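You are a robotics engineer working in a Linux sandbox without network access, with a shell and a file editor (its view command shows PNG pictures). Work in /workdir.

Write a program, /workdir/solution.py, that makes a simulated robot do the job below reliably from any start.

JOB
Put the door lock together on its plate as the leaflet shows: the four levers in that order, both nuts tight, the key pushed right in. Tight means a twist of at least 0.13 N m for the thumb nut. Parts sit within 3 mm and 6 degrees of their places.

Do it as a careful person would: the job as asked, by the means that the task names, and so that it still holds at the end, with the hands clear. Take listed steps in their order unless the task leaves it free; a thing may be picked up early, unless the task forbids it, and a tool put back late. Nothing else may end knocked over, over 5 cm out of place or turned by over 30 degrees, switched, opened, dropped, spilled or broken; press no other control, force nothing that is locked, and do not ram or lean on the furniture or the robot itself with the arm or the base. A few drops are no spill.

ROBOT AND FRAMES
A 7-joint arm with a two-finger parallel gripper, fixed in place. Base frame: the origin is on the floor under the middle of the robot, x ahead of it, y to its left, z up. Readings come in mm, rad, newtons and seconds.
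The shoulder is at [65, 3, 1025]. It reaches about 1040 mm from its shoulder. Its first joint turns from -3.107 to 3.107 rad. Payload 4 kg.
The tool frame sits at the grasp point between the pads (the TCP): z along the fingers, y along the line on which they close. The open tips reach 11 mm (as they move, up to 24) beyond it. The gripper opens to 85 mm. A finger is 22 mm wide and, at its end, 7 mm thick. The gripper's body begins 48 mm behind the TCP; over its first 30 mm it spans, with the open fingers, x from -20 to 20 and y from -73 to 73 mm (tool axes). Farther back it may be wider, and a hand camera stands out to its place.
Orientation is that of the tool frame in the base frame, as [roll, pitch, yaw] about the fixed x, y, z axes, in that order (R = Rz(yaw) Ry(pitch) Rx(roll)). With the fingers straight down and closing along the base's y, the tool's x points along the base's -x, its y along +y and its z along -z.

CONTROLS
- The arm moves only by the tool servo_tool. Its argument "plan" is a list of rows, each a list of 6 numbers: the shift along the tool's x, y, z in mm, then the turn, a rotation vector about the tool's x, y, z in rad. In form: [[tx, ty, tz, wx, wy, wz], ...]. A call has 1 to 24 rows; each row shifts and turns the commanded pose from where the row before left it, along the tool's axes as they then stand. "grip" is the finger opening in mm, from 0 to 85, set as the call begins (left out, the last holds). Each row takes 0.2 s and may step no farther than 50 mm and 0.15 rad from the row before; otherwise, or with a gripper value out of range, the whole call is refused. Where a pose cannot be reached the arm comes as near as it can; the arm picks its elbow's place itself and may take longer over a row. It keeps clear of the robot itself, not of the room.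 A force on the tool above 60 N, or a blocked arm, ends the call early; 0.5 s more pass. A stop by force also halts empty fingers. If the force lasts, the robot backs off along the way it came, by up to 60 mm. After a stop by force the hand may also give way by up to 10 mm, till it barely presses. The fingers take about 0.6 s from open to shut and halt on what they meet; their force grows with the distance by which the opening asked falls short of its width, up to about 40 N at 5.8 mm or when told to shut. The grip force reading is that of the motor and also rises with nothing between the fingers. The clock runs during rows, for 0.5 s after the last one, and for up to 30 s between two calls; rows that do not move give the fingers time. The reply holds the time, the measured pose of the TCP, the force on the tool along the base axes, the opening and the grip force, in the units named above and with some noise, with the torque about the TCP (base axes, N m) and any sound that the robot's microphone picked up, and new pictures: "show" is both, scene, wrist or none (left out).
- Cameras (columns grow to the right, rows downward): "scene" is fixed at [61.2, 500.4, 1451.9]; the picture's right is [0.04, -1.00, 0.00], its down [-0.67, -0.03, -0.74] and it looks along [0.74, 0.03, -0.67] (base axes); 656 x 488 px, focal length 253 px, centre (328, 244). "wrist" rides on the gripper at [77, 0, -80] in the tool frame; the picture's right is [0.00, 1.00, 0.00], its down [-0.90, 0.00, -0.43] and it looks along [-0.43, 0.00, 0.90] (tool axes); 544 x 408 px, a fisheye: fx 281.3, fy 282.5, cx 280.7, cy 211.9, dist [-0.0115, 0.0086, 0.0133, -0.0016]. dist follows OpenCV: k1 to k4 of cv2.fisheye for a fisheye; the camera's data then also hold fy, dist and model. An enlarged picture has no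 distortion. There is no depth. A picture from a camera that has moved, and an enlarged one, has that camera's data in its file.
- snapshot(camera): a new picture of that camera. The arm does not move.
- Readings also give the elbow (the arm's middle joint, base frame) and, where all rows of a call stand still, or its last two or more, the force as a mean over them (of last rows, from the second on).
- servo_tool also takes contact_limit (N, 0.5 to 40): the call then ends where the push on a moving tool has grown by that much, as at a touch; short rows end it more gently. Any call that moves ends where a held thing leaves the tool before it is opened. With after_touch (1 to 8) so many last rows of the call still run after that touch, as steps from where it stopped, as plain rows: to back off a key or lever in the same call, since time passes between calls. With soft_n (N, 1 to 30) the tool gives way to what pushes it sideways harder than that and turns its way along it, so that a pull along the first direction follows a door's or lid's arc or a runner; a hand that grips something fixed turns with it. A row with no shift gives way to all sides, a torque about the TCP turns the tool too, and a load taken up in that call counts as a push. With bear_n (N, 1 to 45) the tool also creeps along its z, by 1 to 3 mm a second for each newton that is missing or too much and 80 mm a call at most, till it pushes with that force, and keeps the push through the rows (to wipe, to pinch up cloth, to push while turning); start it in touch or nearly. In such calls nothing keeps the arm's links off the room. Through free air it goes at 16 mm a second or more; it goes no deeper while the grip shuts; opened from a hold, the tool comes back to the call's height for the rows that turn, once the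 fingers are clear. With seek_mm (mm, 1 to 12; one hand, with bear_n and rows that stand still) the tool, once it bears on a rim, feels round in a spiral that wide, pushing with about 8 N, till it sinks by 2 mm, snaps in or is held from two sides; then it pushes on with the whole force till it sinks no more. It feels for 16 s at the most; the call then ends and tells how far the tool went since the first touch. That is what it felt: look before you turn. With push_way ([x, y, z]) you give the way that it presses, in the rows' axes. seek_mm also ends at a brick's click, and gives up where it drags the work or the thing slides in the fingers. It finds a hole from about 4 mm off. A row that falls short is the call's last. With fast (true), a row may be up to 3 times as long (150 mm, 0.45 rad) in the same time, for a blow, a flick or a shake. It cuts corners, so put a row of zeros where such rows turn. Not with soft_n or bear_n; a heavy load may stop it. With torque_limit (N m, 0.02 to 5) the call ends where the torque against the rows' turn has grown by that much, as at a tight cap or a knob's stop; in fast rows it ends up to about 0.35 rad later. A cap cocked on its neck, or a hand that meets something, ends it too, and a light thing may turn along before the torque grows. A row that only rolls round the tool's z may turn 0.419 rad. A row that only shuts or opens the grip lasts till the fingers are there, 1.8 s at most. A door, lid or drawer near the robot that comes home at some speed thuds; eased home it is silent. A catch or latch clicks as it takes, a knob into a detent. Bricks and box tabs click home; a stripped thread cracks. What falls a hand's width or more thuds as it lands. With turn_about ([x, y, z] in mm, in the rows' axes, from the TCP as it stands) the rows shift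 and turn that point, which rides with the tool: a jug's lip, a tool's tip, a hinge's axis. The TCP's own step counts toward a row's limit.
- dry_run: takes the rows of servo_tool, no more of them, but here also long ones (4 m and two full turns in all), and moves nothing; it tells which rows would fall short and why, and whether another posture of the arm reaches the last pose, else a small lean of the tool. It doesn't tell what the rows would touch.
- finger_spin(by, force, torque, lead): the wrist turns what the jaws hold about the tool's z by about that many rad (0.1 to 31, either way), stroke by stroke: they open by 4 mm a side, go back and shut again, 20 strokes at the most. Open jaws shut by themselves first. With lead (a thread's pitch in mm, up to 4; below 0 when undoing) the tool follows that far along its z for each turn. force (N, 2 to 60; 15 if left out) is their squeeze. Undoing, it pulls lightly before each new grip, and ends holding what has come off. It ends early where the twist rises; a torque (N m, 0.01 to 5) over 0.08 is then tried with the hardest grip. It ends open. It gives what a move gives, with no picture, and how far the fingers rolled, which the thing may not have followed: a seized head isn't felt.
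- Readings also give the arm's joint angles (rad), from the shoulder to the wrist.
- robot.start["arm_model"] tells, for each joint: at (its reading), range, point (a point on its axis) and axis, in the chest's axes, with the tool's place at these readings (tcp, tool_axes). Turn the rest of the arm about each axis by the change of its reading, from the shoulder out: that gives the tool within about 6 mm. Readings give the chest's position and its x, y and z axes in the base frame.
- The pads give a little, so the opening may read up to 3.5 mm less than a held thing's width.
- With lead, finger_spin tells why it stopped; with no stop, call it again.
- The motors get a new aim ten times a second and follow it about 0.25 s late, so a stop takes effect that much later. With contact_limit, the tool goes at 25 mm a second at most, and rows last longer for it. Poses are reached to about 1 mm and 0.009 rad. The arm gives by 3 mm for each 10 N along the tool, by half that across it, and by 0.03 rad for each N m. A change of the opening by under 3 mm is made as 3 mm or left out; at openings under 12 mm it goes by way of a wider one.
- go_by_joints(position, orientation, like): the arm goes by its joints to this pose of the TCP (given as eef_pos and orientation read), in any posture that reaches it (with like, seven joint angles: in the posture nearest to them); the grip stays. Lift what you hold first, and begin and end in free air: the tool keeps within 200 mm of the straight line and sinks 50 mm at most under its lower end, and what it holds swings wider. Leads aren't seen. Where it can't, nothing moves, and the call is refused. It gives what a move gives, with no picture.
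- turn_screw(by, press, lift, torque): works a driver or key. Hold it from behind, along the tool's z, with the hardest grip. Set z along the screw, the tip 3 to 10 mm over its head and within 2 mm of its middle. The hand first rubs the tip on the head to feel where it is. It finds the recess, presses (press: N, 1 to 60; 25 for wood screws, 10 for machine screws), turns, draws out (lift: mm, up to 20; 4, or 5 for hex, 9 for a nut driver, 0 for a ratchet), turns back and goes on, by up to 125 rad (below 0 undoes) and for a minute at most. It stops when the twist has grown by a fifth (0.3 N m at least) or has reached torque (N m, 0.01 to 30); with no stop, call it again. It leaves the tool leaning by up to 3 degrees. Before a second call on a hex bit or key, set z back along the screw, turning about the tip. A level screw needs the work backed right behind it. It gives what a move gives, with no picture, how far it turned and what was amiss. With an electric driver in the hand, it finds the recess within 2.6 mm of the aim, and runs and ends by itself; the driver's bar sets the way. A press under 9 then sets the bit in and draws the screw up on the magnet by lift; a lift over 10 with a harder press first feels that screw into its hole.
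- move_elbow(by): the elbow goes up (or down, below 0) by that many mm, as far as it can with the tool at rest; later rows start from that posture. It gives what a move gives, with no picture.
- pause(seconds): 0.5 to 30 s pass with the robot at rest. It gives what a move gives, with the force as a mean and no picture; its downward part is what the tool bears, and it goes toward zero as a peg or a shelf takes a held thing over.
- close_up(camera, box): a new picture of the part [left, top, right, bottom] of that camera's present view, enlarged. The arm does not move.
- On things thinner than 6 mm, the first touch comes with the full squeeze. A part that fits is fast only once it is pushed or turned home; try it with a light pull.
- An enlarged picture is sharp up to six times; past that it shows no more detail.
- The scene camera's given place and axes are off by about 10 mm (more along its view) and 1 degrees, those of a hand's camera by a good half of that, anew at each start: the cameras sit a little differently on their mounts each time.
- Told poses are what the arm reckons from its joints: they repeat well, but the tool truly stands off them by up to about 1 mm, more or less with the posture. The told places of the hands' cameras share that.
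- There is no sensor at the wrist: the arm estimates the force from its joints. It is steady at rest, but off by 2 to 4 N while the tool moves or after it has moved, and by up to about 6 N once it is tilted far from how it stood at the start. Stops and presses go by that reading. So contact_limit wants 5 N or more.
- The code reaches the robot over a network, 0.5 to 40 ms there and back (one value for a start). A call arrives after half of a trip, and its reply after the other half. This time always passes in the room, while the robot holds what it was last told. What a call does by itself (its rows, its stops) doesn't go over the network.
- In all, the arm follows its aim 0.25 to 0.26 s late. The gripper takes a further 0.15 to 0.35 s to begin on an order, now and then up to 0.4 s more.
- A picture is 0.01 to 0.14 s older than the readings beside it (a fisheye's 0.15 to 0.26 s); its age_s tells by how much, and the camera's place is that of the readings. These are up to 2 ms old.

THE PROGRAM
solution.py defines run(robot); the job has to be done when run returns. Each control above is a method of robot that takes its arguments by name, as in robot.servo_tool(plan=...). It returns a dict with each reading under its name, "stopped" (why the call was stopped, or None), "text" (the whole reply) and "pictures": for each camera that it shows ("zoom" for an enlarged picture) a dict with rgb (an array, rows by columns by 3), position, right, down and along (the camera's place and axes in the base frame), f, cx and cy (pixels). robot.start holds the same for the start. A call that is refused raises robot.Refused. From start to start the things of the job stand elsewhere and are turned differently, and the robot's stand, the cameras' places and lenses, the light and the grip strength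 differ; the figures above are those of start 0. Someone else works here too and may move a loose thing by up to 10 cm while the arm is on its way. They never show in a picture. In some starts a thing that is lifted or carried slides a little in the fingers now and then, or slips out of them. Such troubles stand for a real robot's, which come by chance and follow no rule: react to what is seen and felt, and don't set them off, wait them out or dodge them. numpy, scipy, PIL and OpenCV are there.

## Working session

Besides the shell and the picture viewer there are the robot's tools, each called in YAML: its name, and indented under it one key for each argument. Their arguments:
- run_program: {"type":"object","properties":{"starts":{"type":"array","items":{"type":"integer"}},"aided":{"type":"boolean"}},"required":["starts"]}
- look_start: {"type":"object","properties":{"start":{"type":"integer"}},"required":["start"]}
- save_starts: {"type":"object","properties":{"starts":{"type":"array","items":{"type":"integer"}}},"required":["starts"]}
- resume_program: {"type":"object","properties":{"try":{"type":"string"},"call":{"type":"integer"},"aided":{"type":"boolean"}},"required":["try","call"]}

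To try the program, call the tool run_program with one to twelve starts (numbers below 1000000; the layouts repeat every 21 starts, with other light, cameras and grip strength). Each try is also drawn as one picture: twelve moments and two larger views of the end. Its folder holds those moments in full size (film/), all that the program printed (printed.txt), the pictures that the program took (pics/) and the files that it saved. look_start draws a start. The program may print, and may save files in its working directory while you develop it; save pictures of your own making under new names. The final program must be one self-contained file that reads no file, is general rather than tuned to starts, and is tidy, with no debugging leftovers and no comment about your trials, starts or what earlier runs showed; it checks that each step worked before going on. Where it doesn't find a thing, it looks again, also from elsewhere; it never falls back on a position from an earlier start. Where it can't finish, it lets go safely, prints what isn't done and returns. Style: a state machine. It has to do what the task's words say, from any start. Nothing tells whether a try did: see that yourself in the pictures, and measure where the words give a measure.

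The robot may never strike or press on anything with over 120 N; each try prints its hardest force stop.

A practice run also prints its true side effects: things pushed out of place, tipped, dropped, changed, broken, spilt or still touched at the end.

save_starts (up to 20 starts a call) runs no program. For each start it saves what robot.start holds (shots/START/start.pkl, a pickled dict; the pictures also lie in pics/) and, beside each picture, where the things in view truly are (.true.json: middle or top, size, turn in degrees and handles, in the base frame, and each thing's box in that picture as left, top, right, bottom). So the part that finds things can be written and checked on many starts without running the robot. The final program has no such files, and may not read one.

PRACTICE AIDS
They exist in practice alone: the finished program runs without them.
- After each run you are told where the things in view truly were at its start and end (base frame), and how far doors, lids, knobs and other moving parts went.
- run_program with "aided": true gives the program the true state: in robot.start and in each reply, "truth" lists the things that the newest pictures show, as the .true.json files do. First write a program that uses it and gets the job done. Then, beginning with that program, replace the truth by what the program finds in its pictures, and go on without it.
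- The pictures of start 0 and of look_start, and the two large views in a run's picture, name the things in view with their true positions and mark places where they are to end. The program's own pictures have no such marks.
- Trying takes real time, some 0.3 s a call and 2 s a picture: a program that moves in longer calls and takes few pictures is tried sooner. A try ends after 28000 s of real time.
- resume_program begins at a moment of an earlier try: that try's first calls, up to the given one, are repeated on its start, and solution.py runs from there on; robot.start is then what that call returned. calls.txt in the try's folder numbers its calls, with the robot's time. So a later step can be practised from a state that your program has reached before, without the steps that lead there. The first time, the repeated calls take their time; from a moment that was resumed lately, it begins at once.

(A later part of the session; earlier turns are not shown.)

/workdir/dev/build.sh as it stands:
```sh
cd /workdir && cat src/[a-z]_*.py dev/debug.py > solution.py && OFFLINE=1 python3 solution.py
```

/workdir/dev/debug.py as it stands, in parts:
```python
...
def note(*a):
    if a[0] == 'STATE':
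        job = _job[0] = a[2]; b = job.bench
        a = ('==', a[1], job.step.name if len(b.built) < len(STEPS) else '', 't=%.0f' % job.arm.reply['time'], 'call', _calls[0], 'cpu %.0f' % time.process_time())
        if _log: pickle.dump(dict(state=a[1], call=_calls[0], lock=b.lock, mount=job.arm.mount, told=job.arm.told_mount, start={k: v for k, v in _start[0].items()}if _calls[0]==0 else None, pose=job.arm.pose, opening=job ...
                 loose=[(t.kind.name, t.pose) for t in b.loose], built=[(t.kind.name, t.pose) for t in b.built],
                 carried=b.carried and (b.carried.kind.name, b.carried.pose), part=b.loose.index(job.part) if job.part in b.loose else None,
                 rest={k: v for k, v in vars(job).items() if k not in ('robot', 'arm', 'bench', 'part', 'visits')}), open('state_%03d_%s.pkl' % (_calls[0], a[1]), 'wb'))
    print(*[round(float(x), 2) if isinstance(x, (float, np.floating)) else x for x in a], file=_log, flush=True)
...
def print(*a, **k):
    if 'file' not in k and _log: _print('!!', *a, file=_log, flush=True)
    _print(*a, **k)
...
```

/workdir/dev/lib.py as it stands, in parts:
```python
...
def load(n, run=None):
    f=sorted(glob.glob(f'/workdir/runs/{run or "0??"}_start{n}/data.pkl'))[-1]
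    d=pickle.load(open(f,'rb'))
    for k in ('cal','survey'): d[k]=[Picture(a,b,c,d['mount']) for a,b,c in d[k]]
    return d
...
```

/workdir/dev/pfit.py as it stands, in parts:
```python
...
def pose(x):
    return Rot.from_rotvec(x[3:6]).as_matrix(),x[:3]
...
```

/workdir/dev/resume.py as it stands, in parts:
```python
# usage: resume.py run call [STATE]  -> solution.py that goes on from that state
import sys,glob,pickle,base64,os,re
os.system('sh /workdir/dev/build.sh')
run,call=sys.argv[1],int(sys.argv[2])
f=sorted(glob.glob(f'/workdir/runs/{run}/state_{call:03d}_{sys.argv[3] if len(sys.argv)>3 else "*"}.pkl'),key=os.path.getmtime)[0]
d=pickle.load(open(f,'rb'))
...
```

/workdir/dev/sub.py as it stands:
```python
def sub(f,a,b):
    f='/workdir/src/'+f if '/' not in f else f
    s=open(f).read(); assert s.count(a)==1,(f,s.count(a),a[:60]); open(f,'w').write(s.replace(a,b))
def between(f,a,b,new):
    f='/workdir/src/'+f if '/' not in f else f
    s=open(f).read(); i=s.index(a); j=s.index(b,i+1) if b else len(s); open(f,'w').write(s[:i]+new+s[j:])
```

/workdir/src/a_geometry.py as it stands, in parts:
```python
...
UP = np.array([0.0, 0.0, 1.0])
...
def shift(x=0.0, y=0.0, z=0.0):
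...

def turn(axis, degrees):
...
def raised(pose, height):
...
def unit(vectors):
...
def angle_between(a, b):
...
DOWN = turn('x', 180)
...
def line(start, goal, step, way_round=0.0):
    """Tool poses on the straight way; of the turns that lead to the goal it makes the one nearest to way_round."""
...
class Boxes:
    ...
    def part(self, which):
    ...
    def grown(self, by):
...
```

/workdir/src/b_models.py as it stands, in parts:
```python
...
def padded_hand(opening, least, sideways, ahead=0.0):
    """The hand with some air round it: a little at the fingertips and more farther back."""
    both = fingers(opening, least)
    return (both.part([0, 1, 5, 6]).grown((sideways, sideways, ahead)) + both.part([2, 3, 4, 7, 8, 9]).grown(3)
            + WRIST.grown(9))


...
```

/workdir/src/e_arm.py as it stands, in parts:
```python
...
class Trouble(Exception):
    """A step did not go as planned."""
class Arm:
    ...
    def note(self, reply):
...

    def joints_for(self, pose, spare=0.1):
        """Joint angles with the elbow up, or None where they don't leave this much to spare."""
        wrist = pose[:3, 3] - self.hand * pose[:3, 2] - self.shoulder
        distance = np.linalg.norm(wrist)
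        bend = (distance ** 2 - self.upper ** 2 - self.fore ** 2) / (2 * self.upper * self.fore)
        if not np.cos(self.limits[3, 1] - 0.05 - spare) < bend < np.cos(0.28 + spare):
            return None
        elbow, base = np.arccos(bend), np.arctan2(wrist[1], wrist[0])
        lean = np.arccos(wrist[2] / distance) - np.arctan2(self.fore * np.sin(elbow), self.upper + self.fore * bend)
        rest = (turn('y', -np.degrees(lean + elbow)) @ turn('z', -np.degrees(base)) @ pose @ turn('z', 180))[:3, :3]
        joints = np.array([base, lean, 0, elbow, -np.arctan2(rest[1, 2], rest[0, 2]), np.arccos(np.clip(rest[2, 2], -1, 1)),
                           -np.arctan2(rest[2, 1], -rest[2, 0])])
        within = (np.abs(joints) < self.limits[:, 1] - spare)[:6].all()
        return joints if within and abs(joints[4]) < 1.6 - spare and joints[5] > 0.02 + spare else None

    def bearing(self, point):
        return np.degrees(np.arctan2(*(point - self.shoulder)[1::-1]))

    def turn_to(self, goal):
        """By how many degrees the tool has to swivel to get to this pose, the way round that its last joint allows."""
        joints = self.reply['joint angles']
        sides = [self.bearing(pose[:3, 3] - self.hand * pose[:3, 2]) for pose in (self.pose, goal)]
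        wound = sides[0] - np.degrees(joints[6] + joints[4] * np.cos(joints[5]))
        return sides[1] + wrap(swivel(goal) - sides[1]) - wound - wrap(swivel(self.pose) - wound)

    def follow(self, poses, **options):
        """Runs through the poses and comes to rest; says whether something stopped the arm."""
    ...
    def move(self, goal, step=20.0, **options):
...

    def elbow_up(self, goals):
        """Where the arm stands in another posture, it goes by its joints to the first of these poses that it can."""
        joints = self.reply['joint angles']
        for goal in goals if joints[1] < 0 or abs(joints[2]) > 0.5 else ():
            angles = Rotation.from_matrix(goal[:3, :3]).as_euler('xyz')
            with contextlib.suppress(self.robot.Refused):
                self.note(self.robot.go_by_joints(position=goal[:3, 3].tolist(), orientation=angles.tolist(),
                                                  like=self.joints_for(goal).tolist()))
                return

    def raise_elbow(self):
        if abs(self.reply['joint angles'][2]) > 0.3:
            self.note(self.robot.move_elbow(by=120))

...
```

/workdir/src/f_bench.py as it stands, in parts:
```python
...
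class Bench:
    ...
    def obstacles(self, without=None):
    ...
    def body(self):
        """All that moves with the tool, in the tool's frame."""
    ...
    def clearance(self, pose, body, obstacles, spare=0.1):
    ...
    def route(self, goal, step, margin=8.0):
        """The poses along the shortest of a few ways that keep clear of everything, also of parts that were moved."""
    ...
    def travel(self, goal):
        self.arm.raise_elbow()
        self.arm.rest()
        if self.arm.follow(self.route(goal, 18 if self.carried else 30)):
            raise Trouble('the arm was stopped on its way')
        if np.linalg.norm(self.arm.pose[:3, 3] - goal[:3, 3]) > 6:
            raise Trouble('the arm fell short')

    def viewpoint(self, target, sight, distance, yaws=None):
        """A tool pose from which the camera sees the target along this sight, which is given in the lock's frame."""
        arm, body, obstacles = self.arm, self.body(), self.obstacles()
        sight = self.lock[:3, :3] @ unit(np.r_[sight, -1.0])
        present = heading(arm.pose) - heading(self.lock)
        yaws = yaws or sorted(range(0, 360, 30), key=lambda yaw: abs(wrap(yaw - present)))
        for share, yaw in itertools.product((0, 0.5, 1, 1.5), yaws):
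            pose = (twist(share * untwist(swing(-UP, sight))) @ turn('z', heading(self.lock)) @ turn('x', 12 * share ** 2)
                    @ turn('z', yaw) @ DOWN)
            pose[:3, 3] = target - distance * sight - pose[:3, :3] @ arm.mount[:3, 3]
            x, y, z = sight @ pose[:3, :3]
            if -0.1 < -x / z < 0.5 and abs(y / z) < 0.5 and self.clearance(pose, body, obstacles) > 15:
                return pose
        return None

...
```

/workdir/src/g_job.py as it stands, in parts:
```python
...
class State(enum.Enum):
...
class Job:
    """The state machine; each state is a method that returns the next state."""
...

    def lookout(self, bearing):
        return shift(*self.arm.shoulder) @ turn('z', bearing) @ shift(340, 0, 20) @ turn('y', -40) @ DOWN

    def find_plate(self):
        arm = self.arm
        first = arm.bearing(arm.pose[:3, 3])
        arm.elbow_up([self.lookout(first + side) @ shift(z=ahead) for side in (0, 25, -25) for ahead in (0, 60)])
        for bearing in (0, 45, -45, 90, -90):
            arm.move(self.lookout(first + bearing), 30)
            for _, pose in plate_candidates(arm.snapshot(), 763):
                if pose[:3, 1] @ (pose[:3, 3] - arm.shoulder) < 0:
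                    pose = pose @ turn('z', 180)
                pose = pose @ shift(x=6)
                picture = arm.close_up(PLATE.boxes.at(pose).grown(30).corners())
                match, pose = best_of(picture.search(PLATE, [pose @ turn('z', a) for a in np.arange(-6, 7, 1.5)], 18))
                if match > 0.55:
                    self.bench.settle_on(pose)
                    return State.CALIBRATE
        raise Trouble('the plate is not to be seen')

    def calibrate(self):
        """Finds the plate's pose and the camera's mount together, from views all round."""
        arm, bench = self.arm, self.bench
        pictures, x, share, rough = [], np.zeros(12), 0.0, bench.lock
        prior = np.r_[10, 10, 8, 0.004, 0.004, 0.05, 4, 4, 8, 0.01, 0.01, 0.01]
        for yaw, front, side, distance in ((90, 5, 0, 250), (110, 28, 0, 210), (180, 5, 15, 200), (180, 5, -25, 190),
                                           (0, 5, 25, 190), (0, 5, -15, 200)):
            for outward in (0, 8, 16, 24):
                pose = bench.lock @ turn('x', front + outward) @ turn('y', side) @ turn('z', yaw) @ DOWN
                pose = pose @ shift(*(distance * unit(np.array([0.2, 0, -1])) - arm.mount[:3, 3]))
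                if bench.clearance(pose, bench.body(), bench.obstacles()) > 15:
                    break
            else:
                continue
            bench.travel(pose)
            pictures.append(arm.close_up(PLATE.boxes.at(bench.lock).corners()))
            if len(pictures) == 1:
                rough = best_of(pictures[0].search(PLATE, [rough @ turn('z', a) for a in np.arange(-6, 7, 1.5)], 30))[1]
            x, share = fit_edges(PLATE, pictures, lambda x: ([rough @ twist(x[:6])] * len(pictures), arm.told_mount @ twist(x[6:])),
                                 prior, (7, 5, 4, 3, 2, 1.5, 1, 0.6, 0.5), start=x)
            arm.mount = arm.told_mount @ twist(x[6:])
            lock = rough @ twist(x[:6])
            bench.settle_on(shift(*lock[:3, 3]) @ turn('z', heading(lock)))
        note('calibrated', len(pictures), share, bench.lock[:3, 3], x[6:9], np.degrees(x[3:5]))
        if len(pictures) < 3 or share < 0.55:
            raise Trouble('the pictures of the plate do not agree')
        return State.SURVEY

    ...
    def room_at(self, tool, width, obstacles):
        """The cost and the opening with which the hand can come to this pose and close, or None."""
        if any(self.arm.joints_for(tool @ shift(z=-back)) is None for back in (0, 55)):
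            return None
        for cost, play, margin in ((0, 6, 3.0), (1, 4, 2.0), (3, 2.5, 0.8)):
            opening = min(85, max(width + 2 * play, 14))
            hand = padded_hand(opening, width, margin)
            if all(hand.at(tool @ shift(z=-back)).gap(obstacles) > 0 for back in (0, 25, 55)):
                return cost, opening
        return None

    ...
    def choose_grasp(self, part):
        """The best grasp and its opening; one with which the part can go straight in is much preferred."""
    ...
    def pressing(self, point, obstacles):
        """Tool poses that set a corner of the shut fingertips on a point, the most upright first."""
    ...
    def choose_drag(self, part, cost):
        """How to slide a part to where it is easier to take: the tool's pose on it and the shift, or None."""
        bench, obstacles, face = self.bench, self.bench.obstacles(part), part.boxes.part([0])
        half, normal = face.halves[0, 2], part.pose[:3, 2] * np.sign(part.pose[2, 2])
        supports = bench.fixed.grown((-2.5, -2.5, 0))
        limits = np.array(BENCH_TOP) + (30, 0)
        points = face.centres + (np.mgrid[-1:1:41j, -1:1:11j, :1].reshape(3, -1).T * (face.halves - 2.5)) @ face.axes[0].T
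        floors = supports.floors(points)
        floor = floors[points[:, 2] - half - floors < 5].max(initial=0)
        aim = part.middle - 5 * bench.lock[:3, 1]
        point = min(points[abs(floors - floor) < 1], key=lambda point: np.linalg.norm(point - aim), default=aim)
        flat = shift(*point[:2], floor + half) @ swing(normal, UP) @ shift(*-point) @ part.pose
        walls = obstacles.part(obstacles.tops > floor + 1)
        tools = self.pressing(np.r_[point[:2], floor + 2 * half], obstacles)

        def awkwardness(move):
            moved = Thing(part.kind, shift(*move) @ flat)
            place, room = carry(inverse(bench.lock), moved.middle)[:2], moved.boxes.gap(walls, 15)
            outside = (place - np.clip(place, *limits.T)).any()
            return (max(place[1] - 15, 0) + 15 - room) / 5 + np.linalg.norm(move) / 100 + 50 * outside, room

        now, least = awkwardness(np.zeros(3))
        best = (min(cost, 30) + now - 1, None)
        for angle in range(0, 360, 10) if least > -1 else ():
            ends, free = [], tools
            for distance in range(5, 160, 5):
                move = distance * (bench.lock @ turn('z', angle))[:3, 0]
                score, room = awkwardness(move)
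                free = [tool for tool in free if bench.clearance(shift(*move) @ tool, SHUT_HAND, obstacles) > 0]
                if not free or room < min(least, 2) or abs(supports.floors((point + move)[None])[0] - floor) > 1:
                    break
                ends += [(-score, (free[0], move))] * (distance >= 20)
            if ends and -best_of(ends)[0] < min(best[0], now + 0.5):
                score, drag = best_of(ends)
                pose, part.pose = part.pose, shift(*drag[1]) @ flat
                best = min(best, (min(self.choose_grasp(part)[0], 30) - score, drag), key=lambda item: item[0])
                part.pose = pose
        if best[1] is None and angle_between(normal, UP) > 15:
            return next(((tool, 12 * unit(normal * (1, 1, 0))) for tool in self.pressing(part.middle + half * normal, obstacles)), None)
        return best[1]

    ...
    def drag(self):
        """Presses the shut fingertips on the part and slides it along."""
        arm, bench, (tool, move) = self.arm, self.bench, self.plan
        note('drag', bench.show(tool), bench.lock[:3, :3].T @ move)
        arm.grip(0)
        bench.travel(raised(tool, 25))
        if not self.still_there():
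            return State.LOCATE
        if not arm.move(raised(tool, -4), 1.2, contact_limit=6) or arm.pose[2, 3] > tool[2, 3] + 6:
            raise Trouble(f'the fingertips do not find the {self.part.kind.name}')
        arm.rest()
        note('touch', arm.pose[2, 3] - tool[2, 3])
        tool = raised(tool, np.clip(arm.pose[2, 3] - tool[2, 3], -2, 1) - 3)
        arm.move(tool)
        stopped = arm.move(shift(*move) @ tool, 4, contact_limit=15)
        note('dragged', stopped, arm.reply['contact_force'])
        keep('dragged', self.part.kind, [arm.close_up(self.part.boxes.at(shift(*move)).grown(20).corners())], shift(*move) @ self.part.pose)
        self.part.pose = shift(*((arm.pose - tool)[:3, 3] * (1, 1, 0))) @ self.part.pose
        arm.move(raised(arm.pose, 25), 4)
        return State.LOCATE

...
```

```bash
cd /workdir && python3 - <<'E'
exec(open('dev/sub.py').read())
between('e_arm.py','    def joints_for(','    def bearing(','''    def joints_for(self, pose, spare=0.1):
        """Joint angles with the elbow up, or None where they don't leave this much to spare."""
        wrist = pose[:3, 3] - self.hand * pose[:3, 2] - self.shoulder
        distance = np.linalg.norm(wrist)
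        bend = (distance ** 2 - self.upper ** 2 - self.fore ** 2) / (2 * self.upper * self.fore)
        if not np.cos(self.limits[3, 1] - 0.05 - spare) < bend < np.cos(0.28 + spare):
            return None
        elbow, base = np.arccos(bend), np.arctan2(wrist[1], wrist[0])
        lean = np.arccos(wrist[2] / distance) - np.arctan2(self.fore * np.sin(elbow), self.upper + self.fore * bend)
        rest = (turn('y', -np.degrees(lean + elbow)) @ turn('z', -np.degrees(base)) @ pose @ turn('z', 180))[:3, :3]
        joints = np.array([base, lean, 0, elbow, -np.arctan2(rest[1, 2], rest[0, 2]), np.arccos(np.clip(rest[2, 2], -1, 1)),
                           -np.arctan2(rest[2, 1], -rest[2, 0])])
        within = (np.abs(joints) < self.limits[:, 1] - spare)[[0, 1, 5]].all()
        return joints if within and joints[5] * np.cos(joints[4]) > -0.15 - (0.1 - spare) else None

    def at_ease(self, pose):
        """Whether the arm reaches the pose with its wrist well bent."""
        joints = self.joints_for(pose)
        return joints is not None and joints[5] * np.cos(joints[4]) > 0.15

    def contorted(self):
        joints = self.reply['joint angles']
        return joints[1] < 0 or abs(joints[2]) > 1.1 or self.at_ease(self.pose) and (joints[5] < 0 or abs(joints[4]) > 2.2)

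''')
between('e_arm.py','    def elbow_up(','    def raise_elbow(','''    def lookout(self, bearing):
        """A pose in free air from which the camera looks out at this bearing."""
        return shift(*self.shoulder) @ turn('z', bearing) @ shift(340, 0, 20) @ turn('y', -40) @ DOWN

    def unwind(self):
        """Goes by the joints into the usual posture, at a lookout close by."""
        for side, ahead in itertools.product((0, 25, -25), (0, 60)):
            goal = self.lookout(self.bearing(self.pose[:3, 3]) + side) @ shift(z=ahead)
            angles = Rotation.from_matrix(goal[:3, :3]).as_euler('xyz')
            with contextlib.suppress(self.robot.Refused):
                self.note(self.robot.go_by_joints(position=goal[:3, 3].tolist(), orientation=angles.tolist(),
                                                  like=self.joints_for(goal).tolist()))
                return

''')
between('g_job.py','    def lookout(','    def find_plate(','')
sub('g_job.py','''        arm.elbow_up([self.lookout(first + side) @ shift(z=ahead) for side in (0, 25, -25) for ahead in (0, 60)])
''','''        if arm.contorted():
            arm.unwind()
''')
s=open('src/g_job.py').read().replace('self.lookout(','arm.lookout('); open('src/g_job.py','w').write(s)
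sub('f_bench.py','''        self.arm.raise_elbow()
        self.arm.rest()
        if self.arm.follow(self.route(goal, 18 if self.carried else 30)):
            raise Trouble('the arm was stopped on its way')
        if np.linalg.norm(self.arm.pose[:3, 3] - goal[:3, 3]) > 6:
''','''        arm, step = self.arm, 18 if self.carried else 30
        arm.raise_elbow()
        arm.rest()
        if arm.contorted():
            note('UNWIND', arm.reply['joint angles'])
            arm.follow(self.route(shift(*(arm.lookout(arm.bearing(arm.pose[:3, 3])) - arm.pose)[:3, 3]) @ arm.pose, step))
            arm.unwind()
            arm.rest()
        if arm.follow(self.route(goal, step)):
            raise Trouble('the arm was stopped on its way')
        if np.linalg.norm(arm.pose[:3, 3] - goal[:3, 3]) > 6:
''')
sub('f_bench.py','''            if -0.1 < -x / z < 0.5 and abs(y / z) < 0.5 and self.clearance(pose, body, obstacles) > 15:''','''            if -0.1 < -x / z < 0.5 and abs(y / z) < 0.5 and arm.at_ease(pose) and self.clearance(pose, body, obstacles) > 15:''')
sub('g_job.py','''                if bench.clearance(pose, bench.body(), bench.obstacles()) > 15:''','''                if arm.at_ease(pose) and bench.clearance(pose, bench.body(), bench.obstacles()) > 15:''')
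sub('g_job.py','''                return cost, opening
''','''                return cost + 3 * (not self.arm.at_ease(tool)), opening
''')
sub('b_models.py','WRIST.grown(9))','WRIST.grown(4 + 2 * sideways))')
sub('g_job.py','''        supports = bench.fixed.grown((-2.5, -2.5, 0))''','''        supports = bench.fixed.grown((-2.5, 6, 0))''')
sub('g_job.py','best = (min(cost, 30) + now - 1, None)','best = (min(cost, 60) + now - 1, None)')
sub('g_job.py','min(self.choose_grasp(part)[0], 30)','min(self.choose_grasp(part)[0], 60)')
sub('g_job.py','''        if best[1] is None and angle_between(normal, UP) > 15:
            return next(((tool, 12 * unit(normal * (1, 1, 0))) for tool in self.pressing(part.middle + half * normal, obstacles)), None)
''','')
sub('g_job.py','''        aim = part.middle - 5 * bench.lock[:3, 1]
''','''        uphill = -normal * (1, 1, 0)
        aim = part.middle + (60 * uphill if angle_between(normal, UP) > 15 else -5 * bench.lock[:3, 1])
''')
between('g_job.py','''        if not arm.move(raised(tool, -4), 1.2, contact_limit=6)''','''        note('dragged', stopped''','''        lead, tool = shift(*-3 * unit(move)), raised(tool, -3)
        if arm.move(lead @ raised(tool, 6), 3, contact_limit=12):
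            raise Trouble('the fingers met something')
        stopped = arm.follow(line(arm.pose, tool, 1.5) + line(tool, shift(*move) @ tool, 4), contact_limit=30)
''')
E
cat runs/022_start*/calls.txt | grep -c go_by; for n in 0 1 2 3 4 5 6 7 8 9 10 11 12 13 14 15 16 17 18 19; do python3 -c "
import pickle;print($n,pickle.load(open('shots/$n/start.pkl','rb'))['joint angles'])"; done | head -20; for r in 022_start4 016_start13 022_start5; do echo == $r; RUN=$r python3 dev/t_drag.py s13 flat flat13 near; done
```

```text
2
0 [2.136, -0.724, 1.382, 1.623, 0.71, 1.655, 2.398]
1 [0.562, 0.471, -0.213, 1.41, 0.099, 1.269, 2.358]
2 [1.325, 0.276, 0.007, 1.66, -0.002, 1.206, 1.826]
3 [0.538, 0.463, -0.162, 1.323, 0.075, 1.361, 2.442]
4 [-0.23, 0.354, -0.855, 1.627, 0.278, 1.286, 2.468]
5 [-0.935, 0.298, 0.374, 1.4, -0.108, 1.463, -1.834]
6 [1.658, 0.398, -0.08, 1.445, 0.031, 1.3, 1.4]
7 [1.19, 0.328, -0.003, 1.56, 0.0, 1.253, 1.943]
8 [1.299, 0.335, 0.002, 1.524, -0.002, 1.283, 1.845]
9 [-0.162, 0.248, -0.773, 1.559, 0.173, 1.407, 2.517]
10 [0.316, 0.469, -0.4, 1.208, 0.178, 1.496, 2.452]
11 [0.759, 0.279, -0.113, 1.534, 0.033, 1.328, 2.265]
12 [0.876, 0.307, -0.01, 1.642, 0.003, 1.19, 2.253]
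13 [-0.599, 0.419, -1.154, 1.478, 0.382, 1.489, 2.588]
14 [0.963, 0.246, -0.002, 1.649, 0.0, 1.246, 2.176]
15 [-0.002, 0.293, -0.611, 1.541, 0.169, 1.36, 2.519]
16 [-0.368, 0.365, -1.021, 1.456, 0.311, 1.489, 2.494]
17 [0.529, 0.164, -0.216, 1.59, 0.037, 1.391, 2.393]
18 [-0.829, 0.731, -1.648, 1.518, 0.731, 1.662, 2.377]
19 [0.789, 0.258, -0.051, 1.47, 0.014, 1.414, 2.302]
== 022_start4
s13 [-170.7   95.4  -18.2  -26.6   -0.9    5.8]
   cost inf drag at [-154.8   90.5  -12. ] lean 20 move [ -0. -85.   0.] 0.3s
   grasp 2.7 (25, 37, array([ 39. ,  -2. ,  21.7, 180. ,   0. ,   0. ])) 0.0s
flat [-201.2  112.2  -23.     0.     0.     9.6]
   cost inf drag at [-173.8  110.4  -20.7] lean 30 move [ 79. -14.   0.] 3.6s
   grasp 21.6 (75, 80.0, array([ 27.5,   1. ,  18.1, 180. ,  30. , -90. ])) 12.2s
flat13 [-170.7  103.   -23.     0.     0.     5.8]
   grasp 21.6 (75, 80.0, array([ 27.5,   1. ,  18.1, 180. ,  30. , -90. ])) 0.5s
near [-195.  -140.   -17.1   24.     0.    -8. ]
   cost 33.5 drag at [-156.3 -138.7  -12. ] lean 12 move [-0. 20.  0.] 0.9s
   grasp 3.3 (25, 37, array([ 34.,  -2.,  24., 180.,   0.,   0.])) 0.0s
== 016_start13
s13 [-170.7   95.4  -18.2  -26.6   -0.9    5.8]
   cost inf drag at [-154.8   90.5  -12. ] lean 20 move [ -0. -65.   0.] 0.3s
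   grasp 2.7 (25, 37, array([ 39. ,  -2. ,  21.7, 180. ,   0. ,   0. ])) 0.0s
flat [-201.2  112.2  -23.     0.     0.     9.6]
   cost inf drag at [-173.8  110.4  -20.7] lean 30 move [153. -27.   0.] 8.0s
   grasp 19.9 (75, 80.0, array([ 27.5,   2. ,  17.8, 180. ,  25. , -90. ])) 22.4s
flat13 [-170.7  103.   -23.     0.     0.     5.8]
   grasp 24.6 (75, 80.0, array([ 27.5,   1. ,  18.1, 180. ,  30. , -90. ])) 1.1s
near [-195.  -140.   -17.1   24.     0.    -8. ]
   cost 26.4 drag at [-156.3 -138.7  -12. ] lean 12 move [-0. 20.  0.] 0.8s
   grasp 3.3 (25, 37, array([ 34.,  -2.,  24., 180.,   0.,   0.])) 0.1s
== 022_start5
s13 [-170.7   95.4  -18.2  -26.6   -0.9    5.8]
   cost inf drag at [-154.8   90.5  -12. ] lean 20 move [ -0. -85.   0.] 0.3s
   grasp 2.7 (25, 37, array([ 39. ,  -2. ,  21.7, 180. ,   0. ,   0. ])) 0.0s
flat [-201.2  112.2  -23.     0.     0.     9.6]
   cost inf drag at [-173.8  110.4  -20.7] lean 30 move [-54. -10.   0.] 3.7s
   grasp 21.6 (75, 80.0, array([ 27.5,   1. ,  18.1, 180. ,  30. , -90. ])) 0.7s
flat13 [-170.7  103.   -23.     0.     0.     5.8]
   grasp 21.6 (75, 80.0, array([ 27.5,   1. ,  18.1, 180. ,  30. , -90. ])) 0.7s
near [-195.  -140.   -17.1   24.     0.    -8. ]
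   cost 33.5 drag at [-156.3 -138.7  -12. ] lean 12 move [ 0. 20.  0.] 0.8s
   grasp 3.3 (25, 37, array([ 34.,  -2.,  24., 180.,   0.,   0.])) 0.0s
```

```bash
cd /workdir && python3 - <<'E'
exec(open('dev/sub.py').read())
sub('g_job.py','''        if arm.contorted():
            arm.unwind()
''','''        if self.visits[State.FIND_PLATE] == 1:
            arm.unwind()
''')
E
cat > dev/x_stop4.py <<'E'

_chk = Job.check
def _c(self):
    s = _chk(self)
    return State.DONE if len(self.bench.built) >= 4 else s
Job.check = _c
E
python3 dev/resume.py 023_start4 156 LOCATE && cat dev/x_stop4.py >> solution.py
```

```text
/workdir/runs/023_start4/state_156_LOCATE.pkl
```

resume_program:
  try: "023_start4"
  call: 156
  aided: true

```text
start 4: the program ran to its end; ended at 573 s after 120 calls; force stops 0; side effects: none; picture: runs/029_start4/film.png
truly, at the start (base frame, mm): lock bolt middle [465.0, 287.0, 746.0], turned -108.0 degrees; brass lever middle [386.0, 560.0, 749.0], turned -49.0 degrees; blued lever middle [331.0, 439.0, 747.0], turned -51.0 degrees; copper lever middle [429.0, 617.0, 750.0], turned -53.0 degrees; black lever middle [365.0, 485.0, 748.0], turned -38.0 degrees; spacer sleeve middle [365.0, 290.0, 751.0], turned 30.0 degrees; spacer sleeve middle [543.0, 507.0, 751.0], turned -108.0 degrees; lock cover middle [649.0, 319.0, 752.0], turned 46.0 degrees; door key middle [628.0, 168.0, 775.0], turned -45.0 degrees; thumb nut middle [529.0, 173.0, 748.0], turned 141.0 degrees; thumb nut middle [529.0, 108.0, 748.0], turned -108.0 degrees; green drawer middle [733.0, 108.0, 784.0], turned -45.0 degrees; teal drawer middle [811.0, 186.0, 784.0], turned -45.0 degrees; leaflet middle [638.0, 553.0, 995.0], turned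 -45.0 degrees
truly, at the end (base frame, mm): lock bolt middle [520.0, 416.0, 769.0], turned -45.0 degrees; brass lever middle [506.0, 429.0, 768.0], turned -45.0 degrees; blued lever middle [504.0, 429.0, 771.0], turned -45.0 degrees; copper lever middle [506.0, 556.0, 741.0], turned -35.0 degrees; black lever middle [365.0, 485.0, 748.0], turned -38.0 degrees; spacer sleeve middle [365.0, 290.0, 751.0], turned 30.0 degrees; spacer sleeve middle [543.0, 507.0, 751.0], turned -108.0 degrees; lock cover middle [649.0, 319.0, 752.0], turned 46.0 degrees; door key middle [628.0, 168.0, 775.0], turned -45.0 degrees; thumb nut middle [529.0, 173.0, 748.0], turned 141.0 degrees; thumb nut middle [529.0, 108.0, 748.0], turned -108.0 degrees; leaflet middle [638.0, 553.0, 995.0], turned -45.0 degrees; knurled nut middle [117.0, 590.0, 749.0], turned 135.0 degrees; brass cap middle [159.0, 633.0, 746.0], turned 135.0 degrees; name plate middle [210.0, 695.0, 750.0], turned -45.0 degrees; brass cap middle [117.0, 675.0, 746.0], turned 135.0 degrees
the copper lever has moved
locate: the arm fell short
locate: the arm fell short
locate: the arm fell short
locate: the arm fell short
locate: the arm fell short
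locate: the arm fell short
locate: the arm fell short
locate: the arm fell short
Not done: copper lever, black lever, left sleeve, right sleeve, cover, left nut, right nut, key
```

```bash
cd /workdir && head -70 runs/029_start4/log.txt | cut -c1-170
```

```text
== LOCATE copper lever t=269 call 156 cpu 1
measure copper lever 1.06 [-220.2   94.1  -17.6  -28.8   -4.3   -7.7] [(0.3, 0.05), (-0.3, 0.5)] T:ok d=[-0.7 -0.7  0.1] tilt=29/28 yaw+0
examine black lever 1.01 [-172.6  -51.9  -12.9    2.9    7.     8.3] T:ok d=[-1.1 -0.8  0.5] tilt=7/10 yaw+1
plan inf True
== DRAG copper lever t=278 call 163 cpu 2
drag [-204.6   87.9   14.   180.    20.   -90. ] [ -0. -75.   0.]
last look 0.19 [-3.68 -0.3   0.51  0.    0.   -0.  ]
!! the copper lever has moved
== LOCATE copper lever t=290 call 167 cpu 2
!! locate: the arm fell short
== RECOVER copper lever t=298 call 171 cpu 2
UNWIND [0.637, 1.271, -1.471, 1.079, 1.48, 1.459, 3.058]
examine copper lever 0.73 [-201.4  110.2  -15.7   -9.3   -7.3    8. ] T:OFF d=[-3.1 -3.  12. ] tilt=11/0 yaw-1
== LOCATE copper lever t=322 call 180 cpu 3
measure copper lever 1.04 [-201.1  112.4  -23.    -0.4   -0.2    9.4] [(0.3, 0.05), (-0.3, 0.5)] T:ok d=[-0.7 -1.6  0.9] tilt=0/0 yaw+0
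plan inf True
== DRAG copper lever t=330 call 185 cpu 8
drag [-173.7  108.1    5.3  180.    30.   -90. ] [ 78.78 -13.89   0.  ]
last look 1.11 [-0.39  1.   -0.01 -0.   -0.   -0.  ]
dragged False [-1.3, 1.7, 4.1]
== LOCATE copper lever t=358 call 195 cpu 8
!! locate: the arm fell short
== RECOVER copper lever t=366 call 199 cpu 8
UNWIND [0.347, 1.155, -1.381, 1.428, 1.48, 1.227, 3.058]
== LOCATE copper lever t=392 call 208 cpu 8
!! locate: the arm fell short
== RECOVER copper lever t=397 call 210 cpu 9
UNWIND [1.377, 1.29, 1.702, 0.759, -1.461, 1.859, -3.061]
== LOCATE copper lever t=421 call 219 cpu 9
!! locate: the arm fell short
== RECOVER copper lever t=427 call 221 cpu 9
UNWIND [0.7, 1.356, -1.852, 0.567, 1.689, 1.897, 3.056]
== LOCATE copper lever t=450 call 230 cpu 9
!! locate: the arm fell short
== RECOVER copper lever t=455 call 232 cpu 9
UNWIND [1.379, 1.292, 1.696, 0.74, -1.468, 1.864, -3.068]
== LOCATE copper lever t=478 call 241 cpu 10
!! locate: the arm fell short
== RECOVER copper lever t=484 call 243 cpu 10
UNWIND [0.723, 1.311, -1.695, 0.529, 1.541, 1.854, 3.067]
== LOCATE copper lever t=507 call 252 cpu 10
!! locate: the arm fell short
== RECOVER copper lever t=512 call 254 cpu 10
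UNWIND [1.391, 1.286, 1.693, 0.737, -1.466, 1.855, -3.065]
== LOCATE copper lever t=536 call 263 cpu 11
!! locate: the arm fell short
== RECOVER copper lever t=542 call 265 cpu 11
UNWIND [0.726, 1.333, -1.772, 0.56, 1.621, 1.871, 3.061]
== FINISH copper lever t=565 call 274 cpu 11
!! Not done: copper lever, black lever, left sleeve, right sleeve, cover, left nut, right nut, key
```

```bash
cd /workdir && python3 - <<'E'
exec(open('dev/sub.py').read())
sub('e_arm.py','wound = sides[0] - np.degrees(','wound = sides[0] + np.degrees(')
E
python3 dev/resume.py 023_start4 156 LOCATE && cat dev/x_stop4.py >> solution.py
```

```text
/workdir/runs/023_start4/state_156_LOCATE.pkl
```

resume_program:
  try: "023_start4"
  call: 156
  aided: true

```text
start 4: the program crashed; ended at 365 s after 49 calls; force stops 0; side effects: none; picture: runs/030_start4/film.png
truly, at the start (base frame, mm): lock bolt middle [465.0, 287.0, 746.0], turned -108.0 degrees; brass lever middle [386.0, 560.0, 749.0], turned -49.0 degrees; blued lever middle [331.0, 439.0, 747.0], turned -51.0 degrees; copper lever middle [429.0, 617.0, 750.0], turned -53.0 degrees; black lever middle [365.0, 485.0, 748.0], turned -38.0 degrees; spacer sleeve middle [365.0, 290.0, 751.0], turned 30.0 degrees; spacer sleeve middle [543.0, 507.0, 751.0], turned -108.0 degrees; lock cover middle [649.0, 319.0, 752.0], turned 46.0 degrees; door key middle [628.0, 168.0, 775.0], turned -45.0 degrees; thumb nut middle [529.0, 173.0, 748.0], turned 141.0 degrees; thumb nut middle [529.0, 108.0, 748.0], turned -108.0 degrees; green drawer middle [733.0, 108.0, 784.0], turned -45.0 degrees; teal drawer middle [811.0, 186.0, 784.0], turned -45.0 degrees; leaflet middle [638.0, 553.0, 995.0], turned -45.0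 degrees
truly, at the end (base frame, mm): lock bolt middle [520.0, 416.0, 769.0], turned -45.0 degrees; brass lever middle [506.0, 429.0, 768.0], turned -45.0 degrees; blued lever middle [504.0, 429.0, 771.0], turned -45.0 degrees; copper lever middle [507.0, 556.0, 741.0], turned -35.0 degrees; black lever middle [365.0, 485.0, 748.0], turned -38.0 degrees; spacer sleeve middle [365.0, 290.0, 751.0], turned 30.0 degrees; spacer sleeve middle [543.0, 507.0, 751.0], turned -108.0 degrees; lock cover middle [649.0, 319.0, 752.0], turned 46.0 degrees; door key middle [628.0, 168.0, 775.0], turned -45.0 degrees; thumb nut middle [529.0, 173.0, 748.0], turned 141.0 degrees; thumb nut middle [529.0, 108.0, 748.0], turned -108.0 degrees; leaflet middle [638.0, 553.0, 995.0], turned -45.0 degrees; teal drawer middle [811.0, 186.0, 784.0], turned -45.0 degrees; green drawer middle [733.0, 108.0, 784.0], turned -45.0 degrees
the copper lever has moved
locate: the copper lever is no longer in its place
Traceback (most recent call last):
  File "solution.py", line 1636, in run
    job.run(State[d['state']])
    ~~~~~~~^^^^^^^^^^^^^^^^^^^
  File "solution.py", line 1127, in run
    note('STATE', state.name, self)
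    ~~~~^^^^^^^^^^^^^^^^^^^^^^^^^^^
  File "solution.py", line 1590, in note
    if _log: pickle.dump(dict(state=a[1], call=_calls[0], lock=b.lock, mount=job.arm.mount, told=job.arm.told_mount, start={k: v for k, v in _start[0].items()}if _calls[0]==0 else None, pose=job.arm.pose, opening=job.arm.opening,
             ~~~~~~~~~~~^^^^^^^^^^^^^^^^^^^^^^^^^^^^^^^^^^^^^^^^^^^^^^^^^^^^^^^^^^^^^^^^^^^^^^^^^^^^^^^^^^^^^^^^^^^^^^^^^^^^^^^^^^^^^^^^^^^^^^^^^^^^^^^^^^^^^^^^^^^^^^^^^^^^^^^^^^^^^^^^^^^^^^^^^^^^^^^^^^^^^^^^^^^^^^^^^^^^^^^^^^^^^
_pickle.PicklingError: Can't pickle <class '<run_path>.Grasp'>: import of module '<run_path>' failed
```

```bash
cd /workdir && head -70 runs/030_start4/log.txt | cut -c1-170
```

```text
== LOCATE copper lever t=269 call 156 cpu 1
measure copper lever 1.07 [-220.2   94.   -17.4  -28.8   -4.3   -7.7] [(0.3, 0.05), (-0.3, 0.5)] T:ok d=[-0.7 -0.7  0.3] tilt=29/28 yaw+0
examine black lever 1.03 [-172.4  -51.7  -12.6    2.9    8.2    8. ] T:ok d=[-1.  -0.8  0.3] tilt=8/10 yaw+0
plan inf True
== DRAG copper lever t=278 call 163 cpu 2
drag [-204.7   87.8   14.   180.    20.   -90. ] [ -0. -75.   0.]
last look 0.22 [ 1.12  0.75  0.48  0.    0.   -0.  ]
!! the copper lever has moved
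== LOCATE copper lever t=290 call 167 cpu 2
measure copper lever 0.14 [-154.8   91.2  -17.6   14.6   -1.7 -175.8] [(0.3, 0.05), (-0.3, 0.5)] T:OFF d=[-23.4 -12.    6.5] tilt=14/0 yaw+175
!! locate: the copper lever is no longer in its place
examine copper lever 1.06 [-201.7  113.   -22.8   -1.2   -0.6    9.1] T:ok d=[-0.8 -0.9  1.4] tilt=1/0 yaw+0
== LOCATE copper lever t=306 call 178 cpu 3
measure copper lever 1.06 [-201.1  112.5  -23.2   -0.4    0.1    9.5] [(0.3, 0.05), (-0.3, 0.5)] T:ok d=[-0.6 -1.5  0.6] tilt=0/0 yaw+0
plan inf True
== DRAG copper lever t=319 call 185 cpu 9
drag [-173.6  108.3    5.3  180.    30.   -90. ] [ 78.78 -13.89   0.  ]
last look 1.13 [-0.63  0.61 -0.04 -0.    0.   -0.  ]
dragged False [-0.3, 2.4, 3.9]
== LOCATE copper lever t=350 call 197 cpu 9
measure copper lever 1.06 [-122.8   99.   -22.9   -0.6    0.1    9.5] [(0.3, 0.05), (-0.3, 0.5)] T:ok d=[-0.9 -0.6  0.9] tilt=0/0 yaw+0
plan 21.6 False
```

```bash
cd /workdir && sed -i "s/'part', 'visits')}), open/'part', 'visits', 'plan')}), open/" dev/debug.py && python3 dev/resume.py 030_start4 197 LOCATE && cat dev/x_stop4.py >> solution.py
```

```text
/workdir/runs/030_start4/state_197_LOCATE.pkl
```

resume_program:
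  try: "030_start4"
  call: 197
  aided: true

```text
start 4: the program ran to its end; ended at 464 s after 46 calls; force stops 0; side effects: none; picture: runs/031_start4/film.png
truly, at the start (base frame, mm): lock bolt middle [465.0, 287.0, 746.0], turned -108.0 degrees; brass lever middle [386.0, 560.0, 749.0], turned -49.0 degrees; blued lever middle [331.0, 439.0, 747.0], turned -51.0 degrees; copper lever middle [429.0, 617.0, 750.0], turned -53.0 degrees; black lever middle [365.0, 485.0, 748.0], turned -38.0 degrees; spacer sleeve middle [365.0, 290.0, 751.0], turned 30.0 degrees; spacer sleeve middle [543.0, 507.0, 751.0], turned -108.0 degrees; lock cover middle [649.0, 319.0, 752.0], turned 46.0 degrees; door key middle [628.0, 168.0, 775.0], turned -45.0 degrees; thumb nut middle [529.0, 173.0, 748.0], turned 141.0 degrees; thumb nut middle [529.0, 108.0, 748.0], turned -108.0 degrees; green drawer middle [733.0, 108.0, 784.0], turned -45.0 degrees; teal drawer middle [811.0, 186.0, 784.0], turned -45.0 degrees; leaflet middle [638.0, 553.0, 995.0], turned -45.0 degrees
truly, at the end (base frame, mm): lock bolt middle [520.0, 416.0, 769.0], turned -45.0 degrees; brass lever middle [506.0, 429.0, 768.0], turned -45.0 degrees; blued lever middle [504.0, 429.0, 771.0], turned -45.0 degrees; copper lever middle [504.0, 429.0, 774.0], turned -46.0 degrees; black lever middle [365.0, 485.0, 748.0], turned -38.0 degrees; spacer sleeve middle [365.0, 290.0, 751.0], turned 30.0 degrees; spacer sleeve middle [543.0, 507.0, 751.0], turned -108.0 degrees; lock cover middle [649.0, 319.0, 752.0], turned 46.0 degrees; door key middle [628.0, 168.0, 775.0], turned -45.0 degrees; thumb nut middle [529.0, 173.0, 748.0], turned 141.0 degrees; thumb nut middle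 [529.0, 108.0, 748.0], turned -108.0 degrees; leaflet middle [638.0, 553.0, 995.0], turned -45.0 degrees; teal drawer middle [811.0, 186.0, 784.0], turned -45.0 degrees; green drawer middle [733.0, 108.0, 784.0], turned -45.0 degrees
```

```bash
cd /workdir && head -70 runs/031_start4/log.txt | cut -c1-170
```

```text
== LOCATE copper lever t=350 call 197 cpu 0
measure copper lever 1.08 [-122.8   99.1  -22.9   -0.5   -0.1    9.5] [(0.3, 0.05), (-0.3, 0.5)] T:ok d=[-0.8 -0.4  1. ] tilt=0/0 yaw+0
plan 21.6 False
== PICK copper lever t=364 call 205 cpu 12
grasp [ 27.5   1.   18.1 180.   30.  -90. ] 75 80.0
last look 1.12 [-0.15  0.53  0.11 -0.    0.   -0.  ]
at grasp [ 0.41  0.48 -0.6   0.    0.    0.  ] [0.7, -0.4, -0.9]
gripped 74.8 31.6 [0.8, -0.2, -1.2]
== ALIGN copper lever t=409 call 219 cpu 13
held 1.05 [-0.75 -0.4  -0.16 -0.13  0.45  0.05] T:ok d=[ 0.5 -0.4  0.5] tilt=0/0 yaw+0
plate 1.05 [ 0.24 -0.04  0.2   0.    0.01  0.  ]
== INSERT copper lever t=416 call 224 cpu 13
held 1.06 [ 0.27  0.26 -0.1   0.08 -1.67 -0.06] T:ok d=[-0.5 -0.8  0.7] tilt=1/1 yaw+0
inserted False 4.5 [-0.42 -0.26 -0.27] [0.7, 0.1, -1.6] misfit 0.31 0.62
== RELEASE copper lever t=428 call 231 cpu 13
== CHECK copper lever t=433 call 233 cpu 13
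measure copper lever 1.01 [-34.5  13.2   9.7  -0.5   0.2  -1.3] [(0.3, 0.05), (-0.3, 0.5)] T:ok d=[-0.1 -0.3  0.5] tilt=0/0 yaw+0
check copper lever True 1.19 -0.56 None
```

```bash
cd /workdir && sh dev/build.sh
```

```text
(no output)
```

run_program:
  starts: [13,0,1]
  aided: true

```text
start 13: the program ran to its end; ended at 741 s after 395 calls; force stops 0; side effects: none; picture: runs/032_start13/film.png
truly, at the start (base frame, mm): lock bolt middle [248.0, 332.0, 746.0], turned 122.0 degrees; brass lever middle [344.0, 520.0, 749.0], turned -48.0 degrees; blued lever middle [287.0, 394.0, 747.0], turned -40.0 degrees; copper lever middle [435.0, 552.0, 747.0], turned -38.0 degrees; black lever middle [294.0, 466.0, 749.0], turned -45.0 degrees; spacer sleeve middle [535.0, 174.0, 751.0], turned -46.0 degrees; spacer sleeve middle [378.0, 358.0, 751.0], turned 89.0 degrees; lock cover middle [630.0, 277.0, 752.0], turned 10.0 degrees; door key middle [592.0, 133.0, 775.0], turned -45.0 degrees; thumb nut middle [460.0, 243.0, 748.0], turned 9.0 degrees; thumb nut middle [452.0, 135.0, 748.0], turned 173.0 degrees; green drawer middle [698.0, 73.0, 784.0], turned -45.0 degrees; teal drawer middle [776.0, 151.0, 784.0], turned -45.0 degrees
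truly, at the end (base frame, mm): lock bolt middle [485.0, 381.0, 769.0], turned -45.0 degrees; blued lever middle [470.0, 394.0, 771.0], turned -44.0 degrees; copper lever middle [470.0, 394.0, 774.0], turned -45.0 degrees; black lever middle [294.0, 466.0, 749.0], turned -45.0 degrees; spacer sleeve middle [535.0, 174.0, 751.0], turned -46.0 degrees; spacer sleeve middle [378.0, 358.0, 751.0], turned 89.0 degrees; lock cover middle [630.0, 277.0, 752.0], turned 10.0 degrees; door key middle [592.0, 133.0, 775.0], turned -45.0 degrees; thumb nut middle [460.0, 243.0, 748.0], turned 9.0 degrees; thumb nut middle [452.0, 135.0, 748.0], turned 173.0 degrees; leaflet middle [602.0, 517.0, 995.0], turned -45.0 degrees
locate: the black lever is not to be seen
locate: the black lever is not to be seen
locate: the black lever is not to be seen
locate: the black lever is not to be seen
Not done: black lever, left sleeve, right sleeve, cover, left nut, right nut, key

start 0: the program ran to its end; ended at 1873 s after 793 calls; force stops 0; side effects: none; picture: runs/032_start0/film.png
truly, at the start (base frame, mm): lock bolt middle [299.0, 403.0, 746.0], turned 16.0 degrees; brass lever middle [377.0, 548.0, 749.0], turned -45.0 degrees; blued lever middle [276.0, 453.0, 749.0], turned -50.0 degrees; copper lever middle [448.0, 591.0, 749.0], turned -49.0 degrees; black lever middle [343.0, 510.0, 749.0], turned -41.0 degrees; spacer sleeve middle [338.0, 341.0, 751.0], turned 68.0 degrees; spacer sleeve middle [434.0, 316.0, 753.0], turned -1.0 degrees; lock cover middle [678.0, 290.0, 752.0], turned -131.0 degrees; door key middle [628.0, 168.0, 775.0], turned -45.0 degrees; thumb nut middle [431.0, 243.0, 748.0], turned 147.0 degrees; thumb nut middle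 [544.0, 201.0, 748.0], turned 33.0 degrees; green drawer middle [733.0, 108.0, 784.0], turned -45.0 degrees
truly, at the end (base frame, mm): lock bolt middle [520.0, 417.0, 769.0], turned -44.0 degrees; lock cover middle [501.0, 418.0, 776.0], turned -44.0 degrees; thumb nut middle [461.0, 438.0, 796.0], turned -34.0 degrees; thumb nut middle [523.0, 376.0, 796.0], turned 167.0 degrees
locate: the sleeve is not to be seen
insert: the cover does not go in
insert: the cover does not go in
insert: the right nut does not go in
insert: the right nut does not go in
press: the key does not go right in
press: the key does not go right in
align: the arm was stopped on its way
locate: the key is not to be seen
locate: the key is no longer in its place
locate: the key is not to be seen
locate: the key is no longer in its place
locate: the key is not to be seen
locate: the key is not to be seen
Not done: key

start 1: the program ran to its end; ended at 1081 s after 485 calls; force stops 0; side effects: none; picture: runs/032_start1/film.png
truly, at the start (base frame, mm): lock bolt middle [284.0, 483.0, 746.0], turned 137.0 degrees; brass lever middle [363.0, 607.0, 749.0], turned -39.0 degrees; blued lever middle [291.0, 532.0, 749.0], turned -45.0 degrees; copper lever middle [461.0, 636.0, 747.0], turned -70.0 degrees; black lever middle [328.0, 571.0, 749.0], turned -37.0 degrees; spacer sleeve middle [643.0, 138.0, 751.0], turned -48.0 degrees; spacer sleeve middle [526.0, 331.0, 751.0], turned -134.0 degrees; lock cover middle [648.0, 353.0, 752.0], turned -19.0 degrees; door key middle [628.0, 239.0, 775.0], turned -45.0 degrees; thumb nut middle [482.0, 348.0, 748.0], turned -18.0 degrees; thumb nut middle [578.0, 278.0, 748.0], turned -97.0 degrees; leaflet middle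 [638.0, 623.0, 995.0], turned -45.0 degrees; green drawer middle [733.0, 179.0, 784.0], turned -45.0 degrees; teal drawer middle [811.0, 257.0, 784.0], turned -45.0 degrees
truly, at the end (base frame, mm): lock bolt middle [521.0, 487.0, 769.0], turned -45.0 degrees; spacer sleeve middle [524.0, 447.0, 774.0], turned 38.0 degrees; lock cover middle [501.0, 488.0, 776.0], turned -45.0 degrees; door key middle [628.0, 239.0, 775.0], turned -45.0 degrees; thumb nut middle [461.0, 509.0, 796.0], turned 64.0 degrees; thumb nut middle [534.0, 482.0, 796.0], turned 71.0 degrees
insert: the right sleeve does not go in
insert: the right sleeve does not go in
check: the right nut does not sit right
Not done: right nut, key
```

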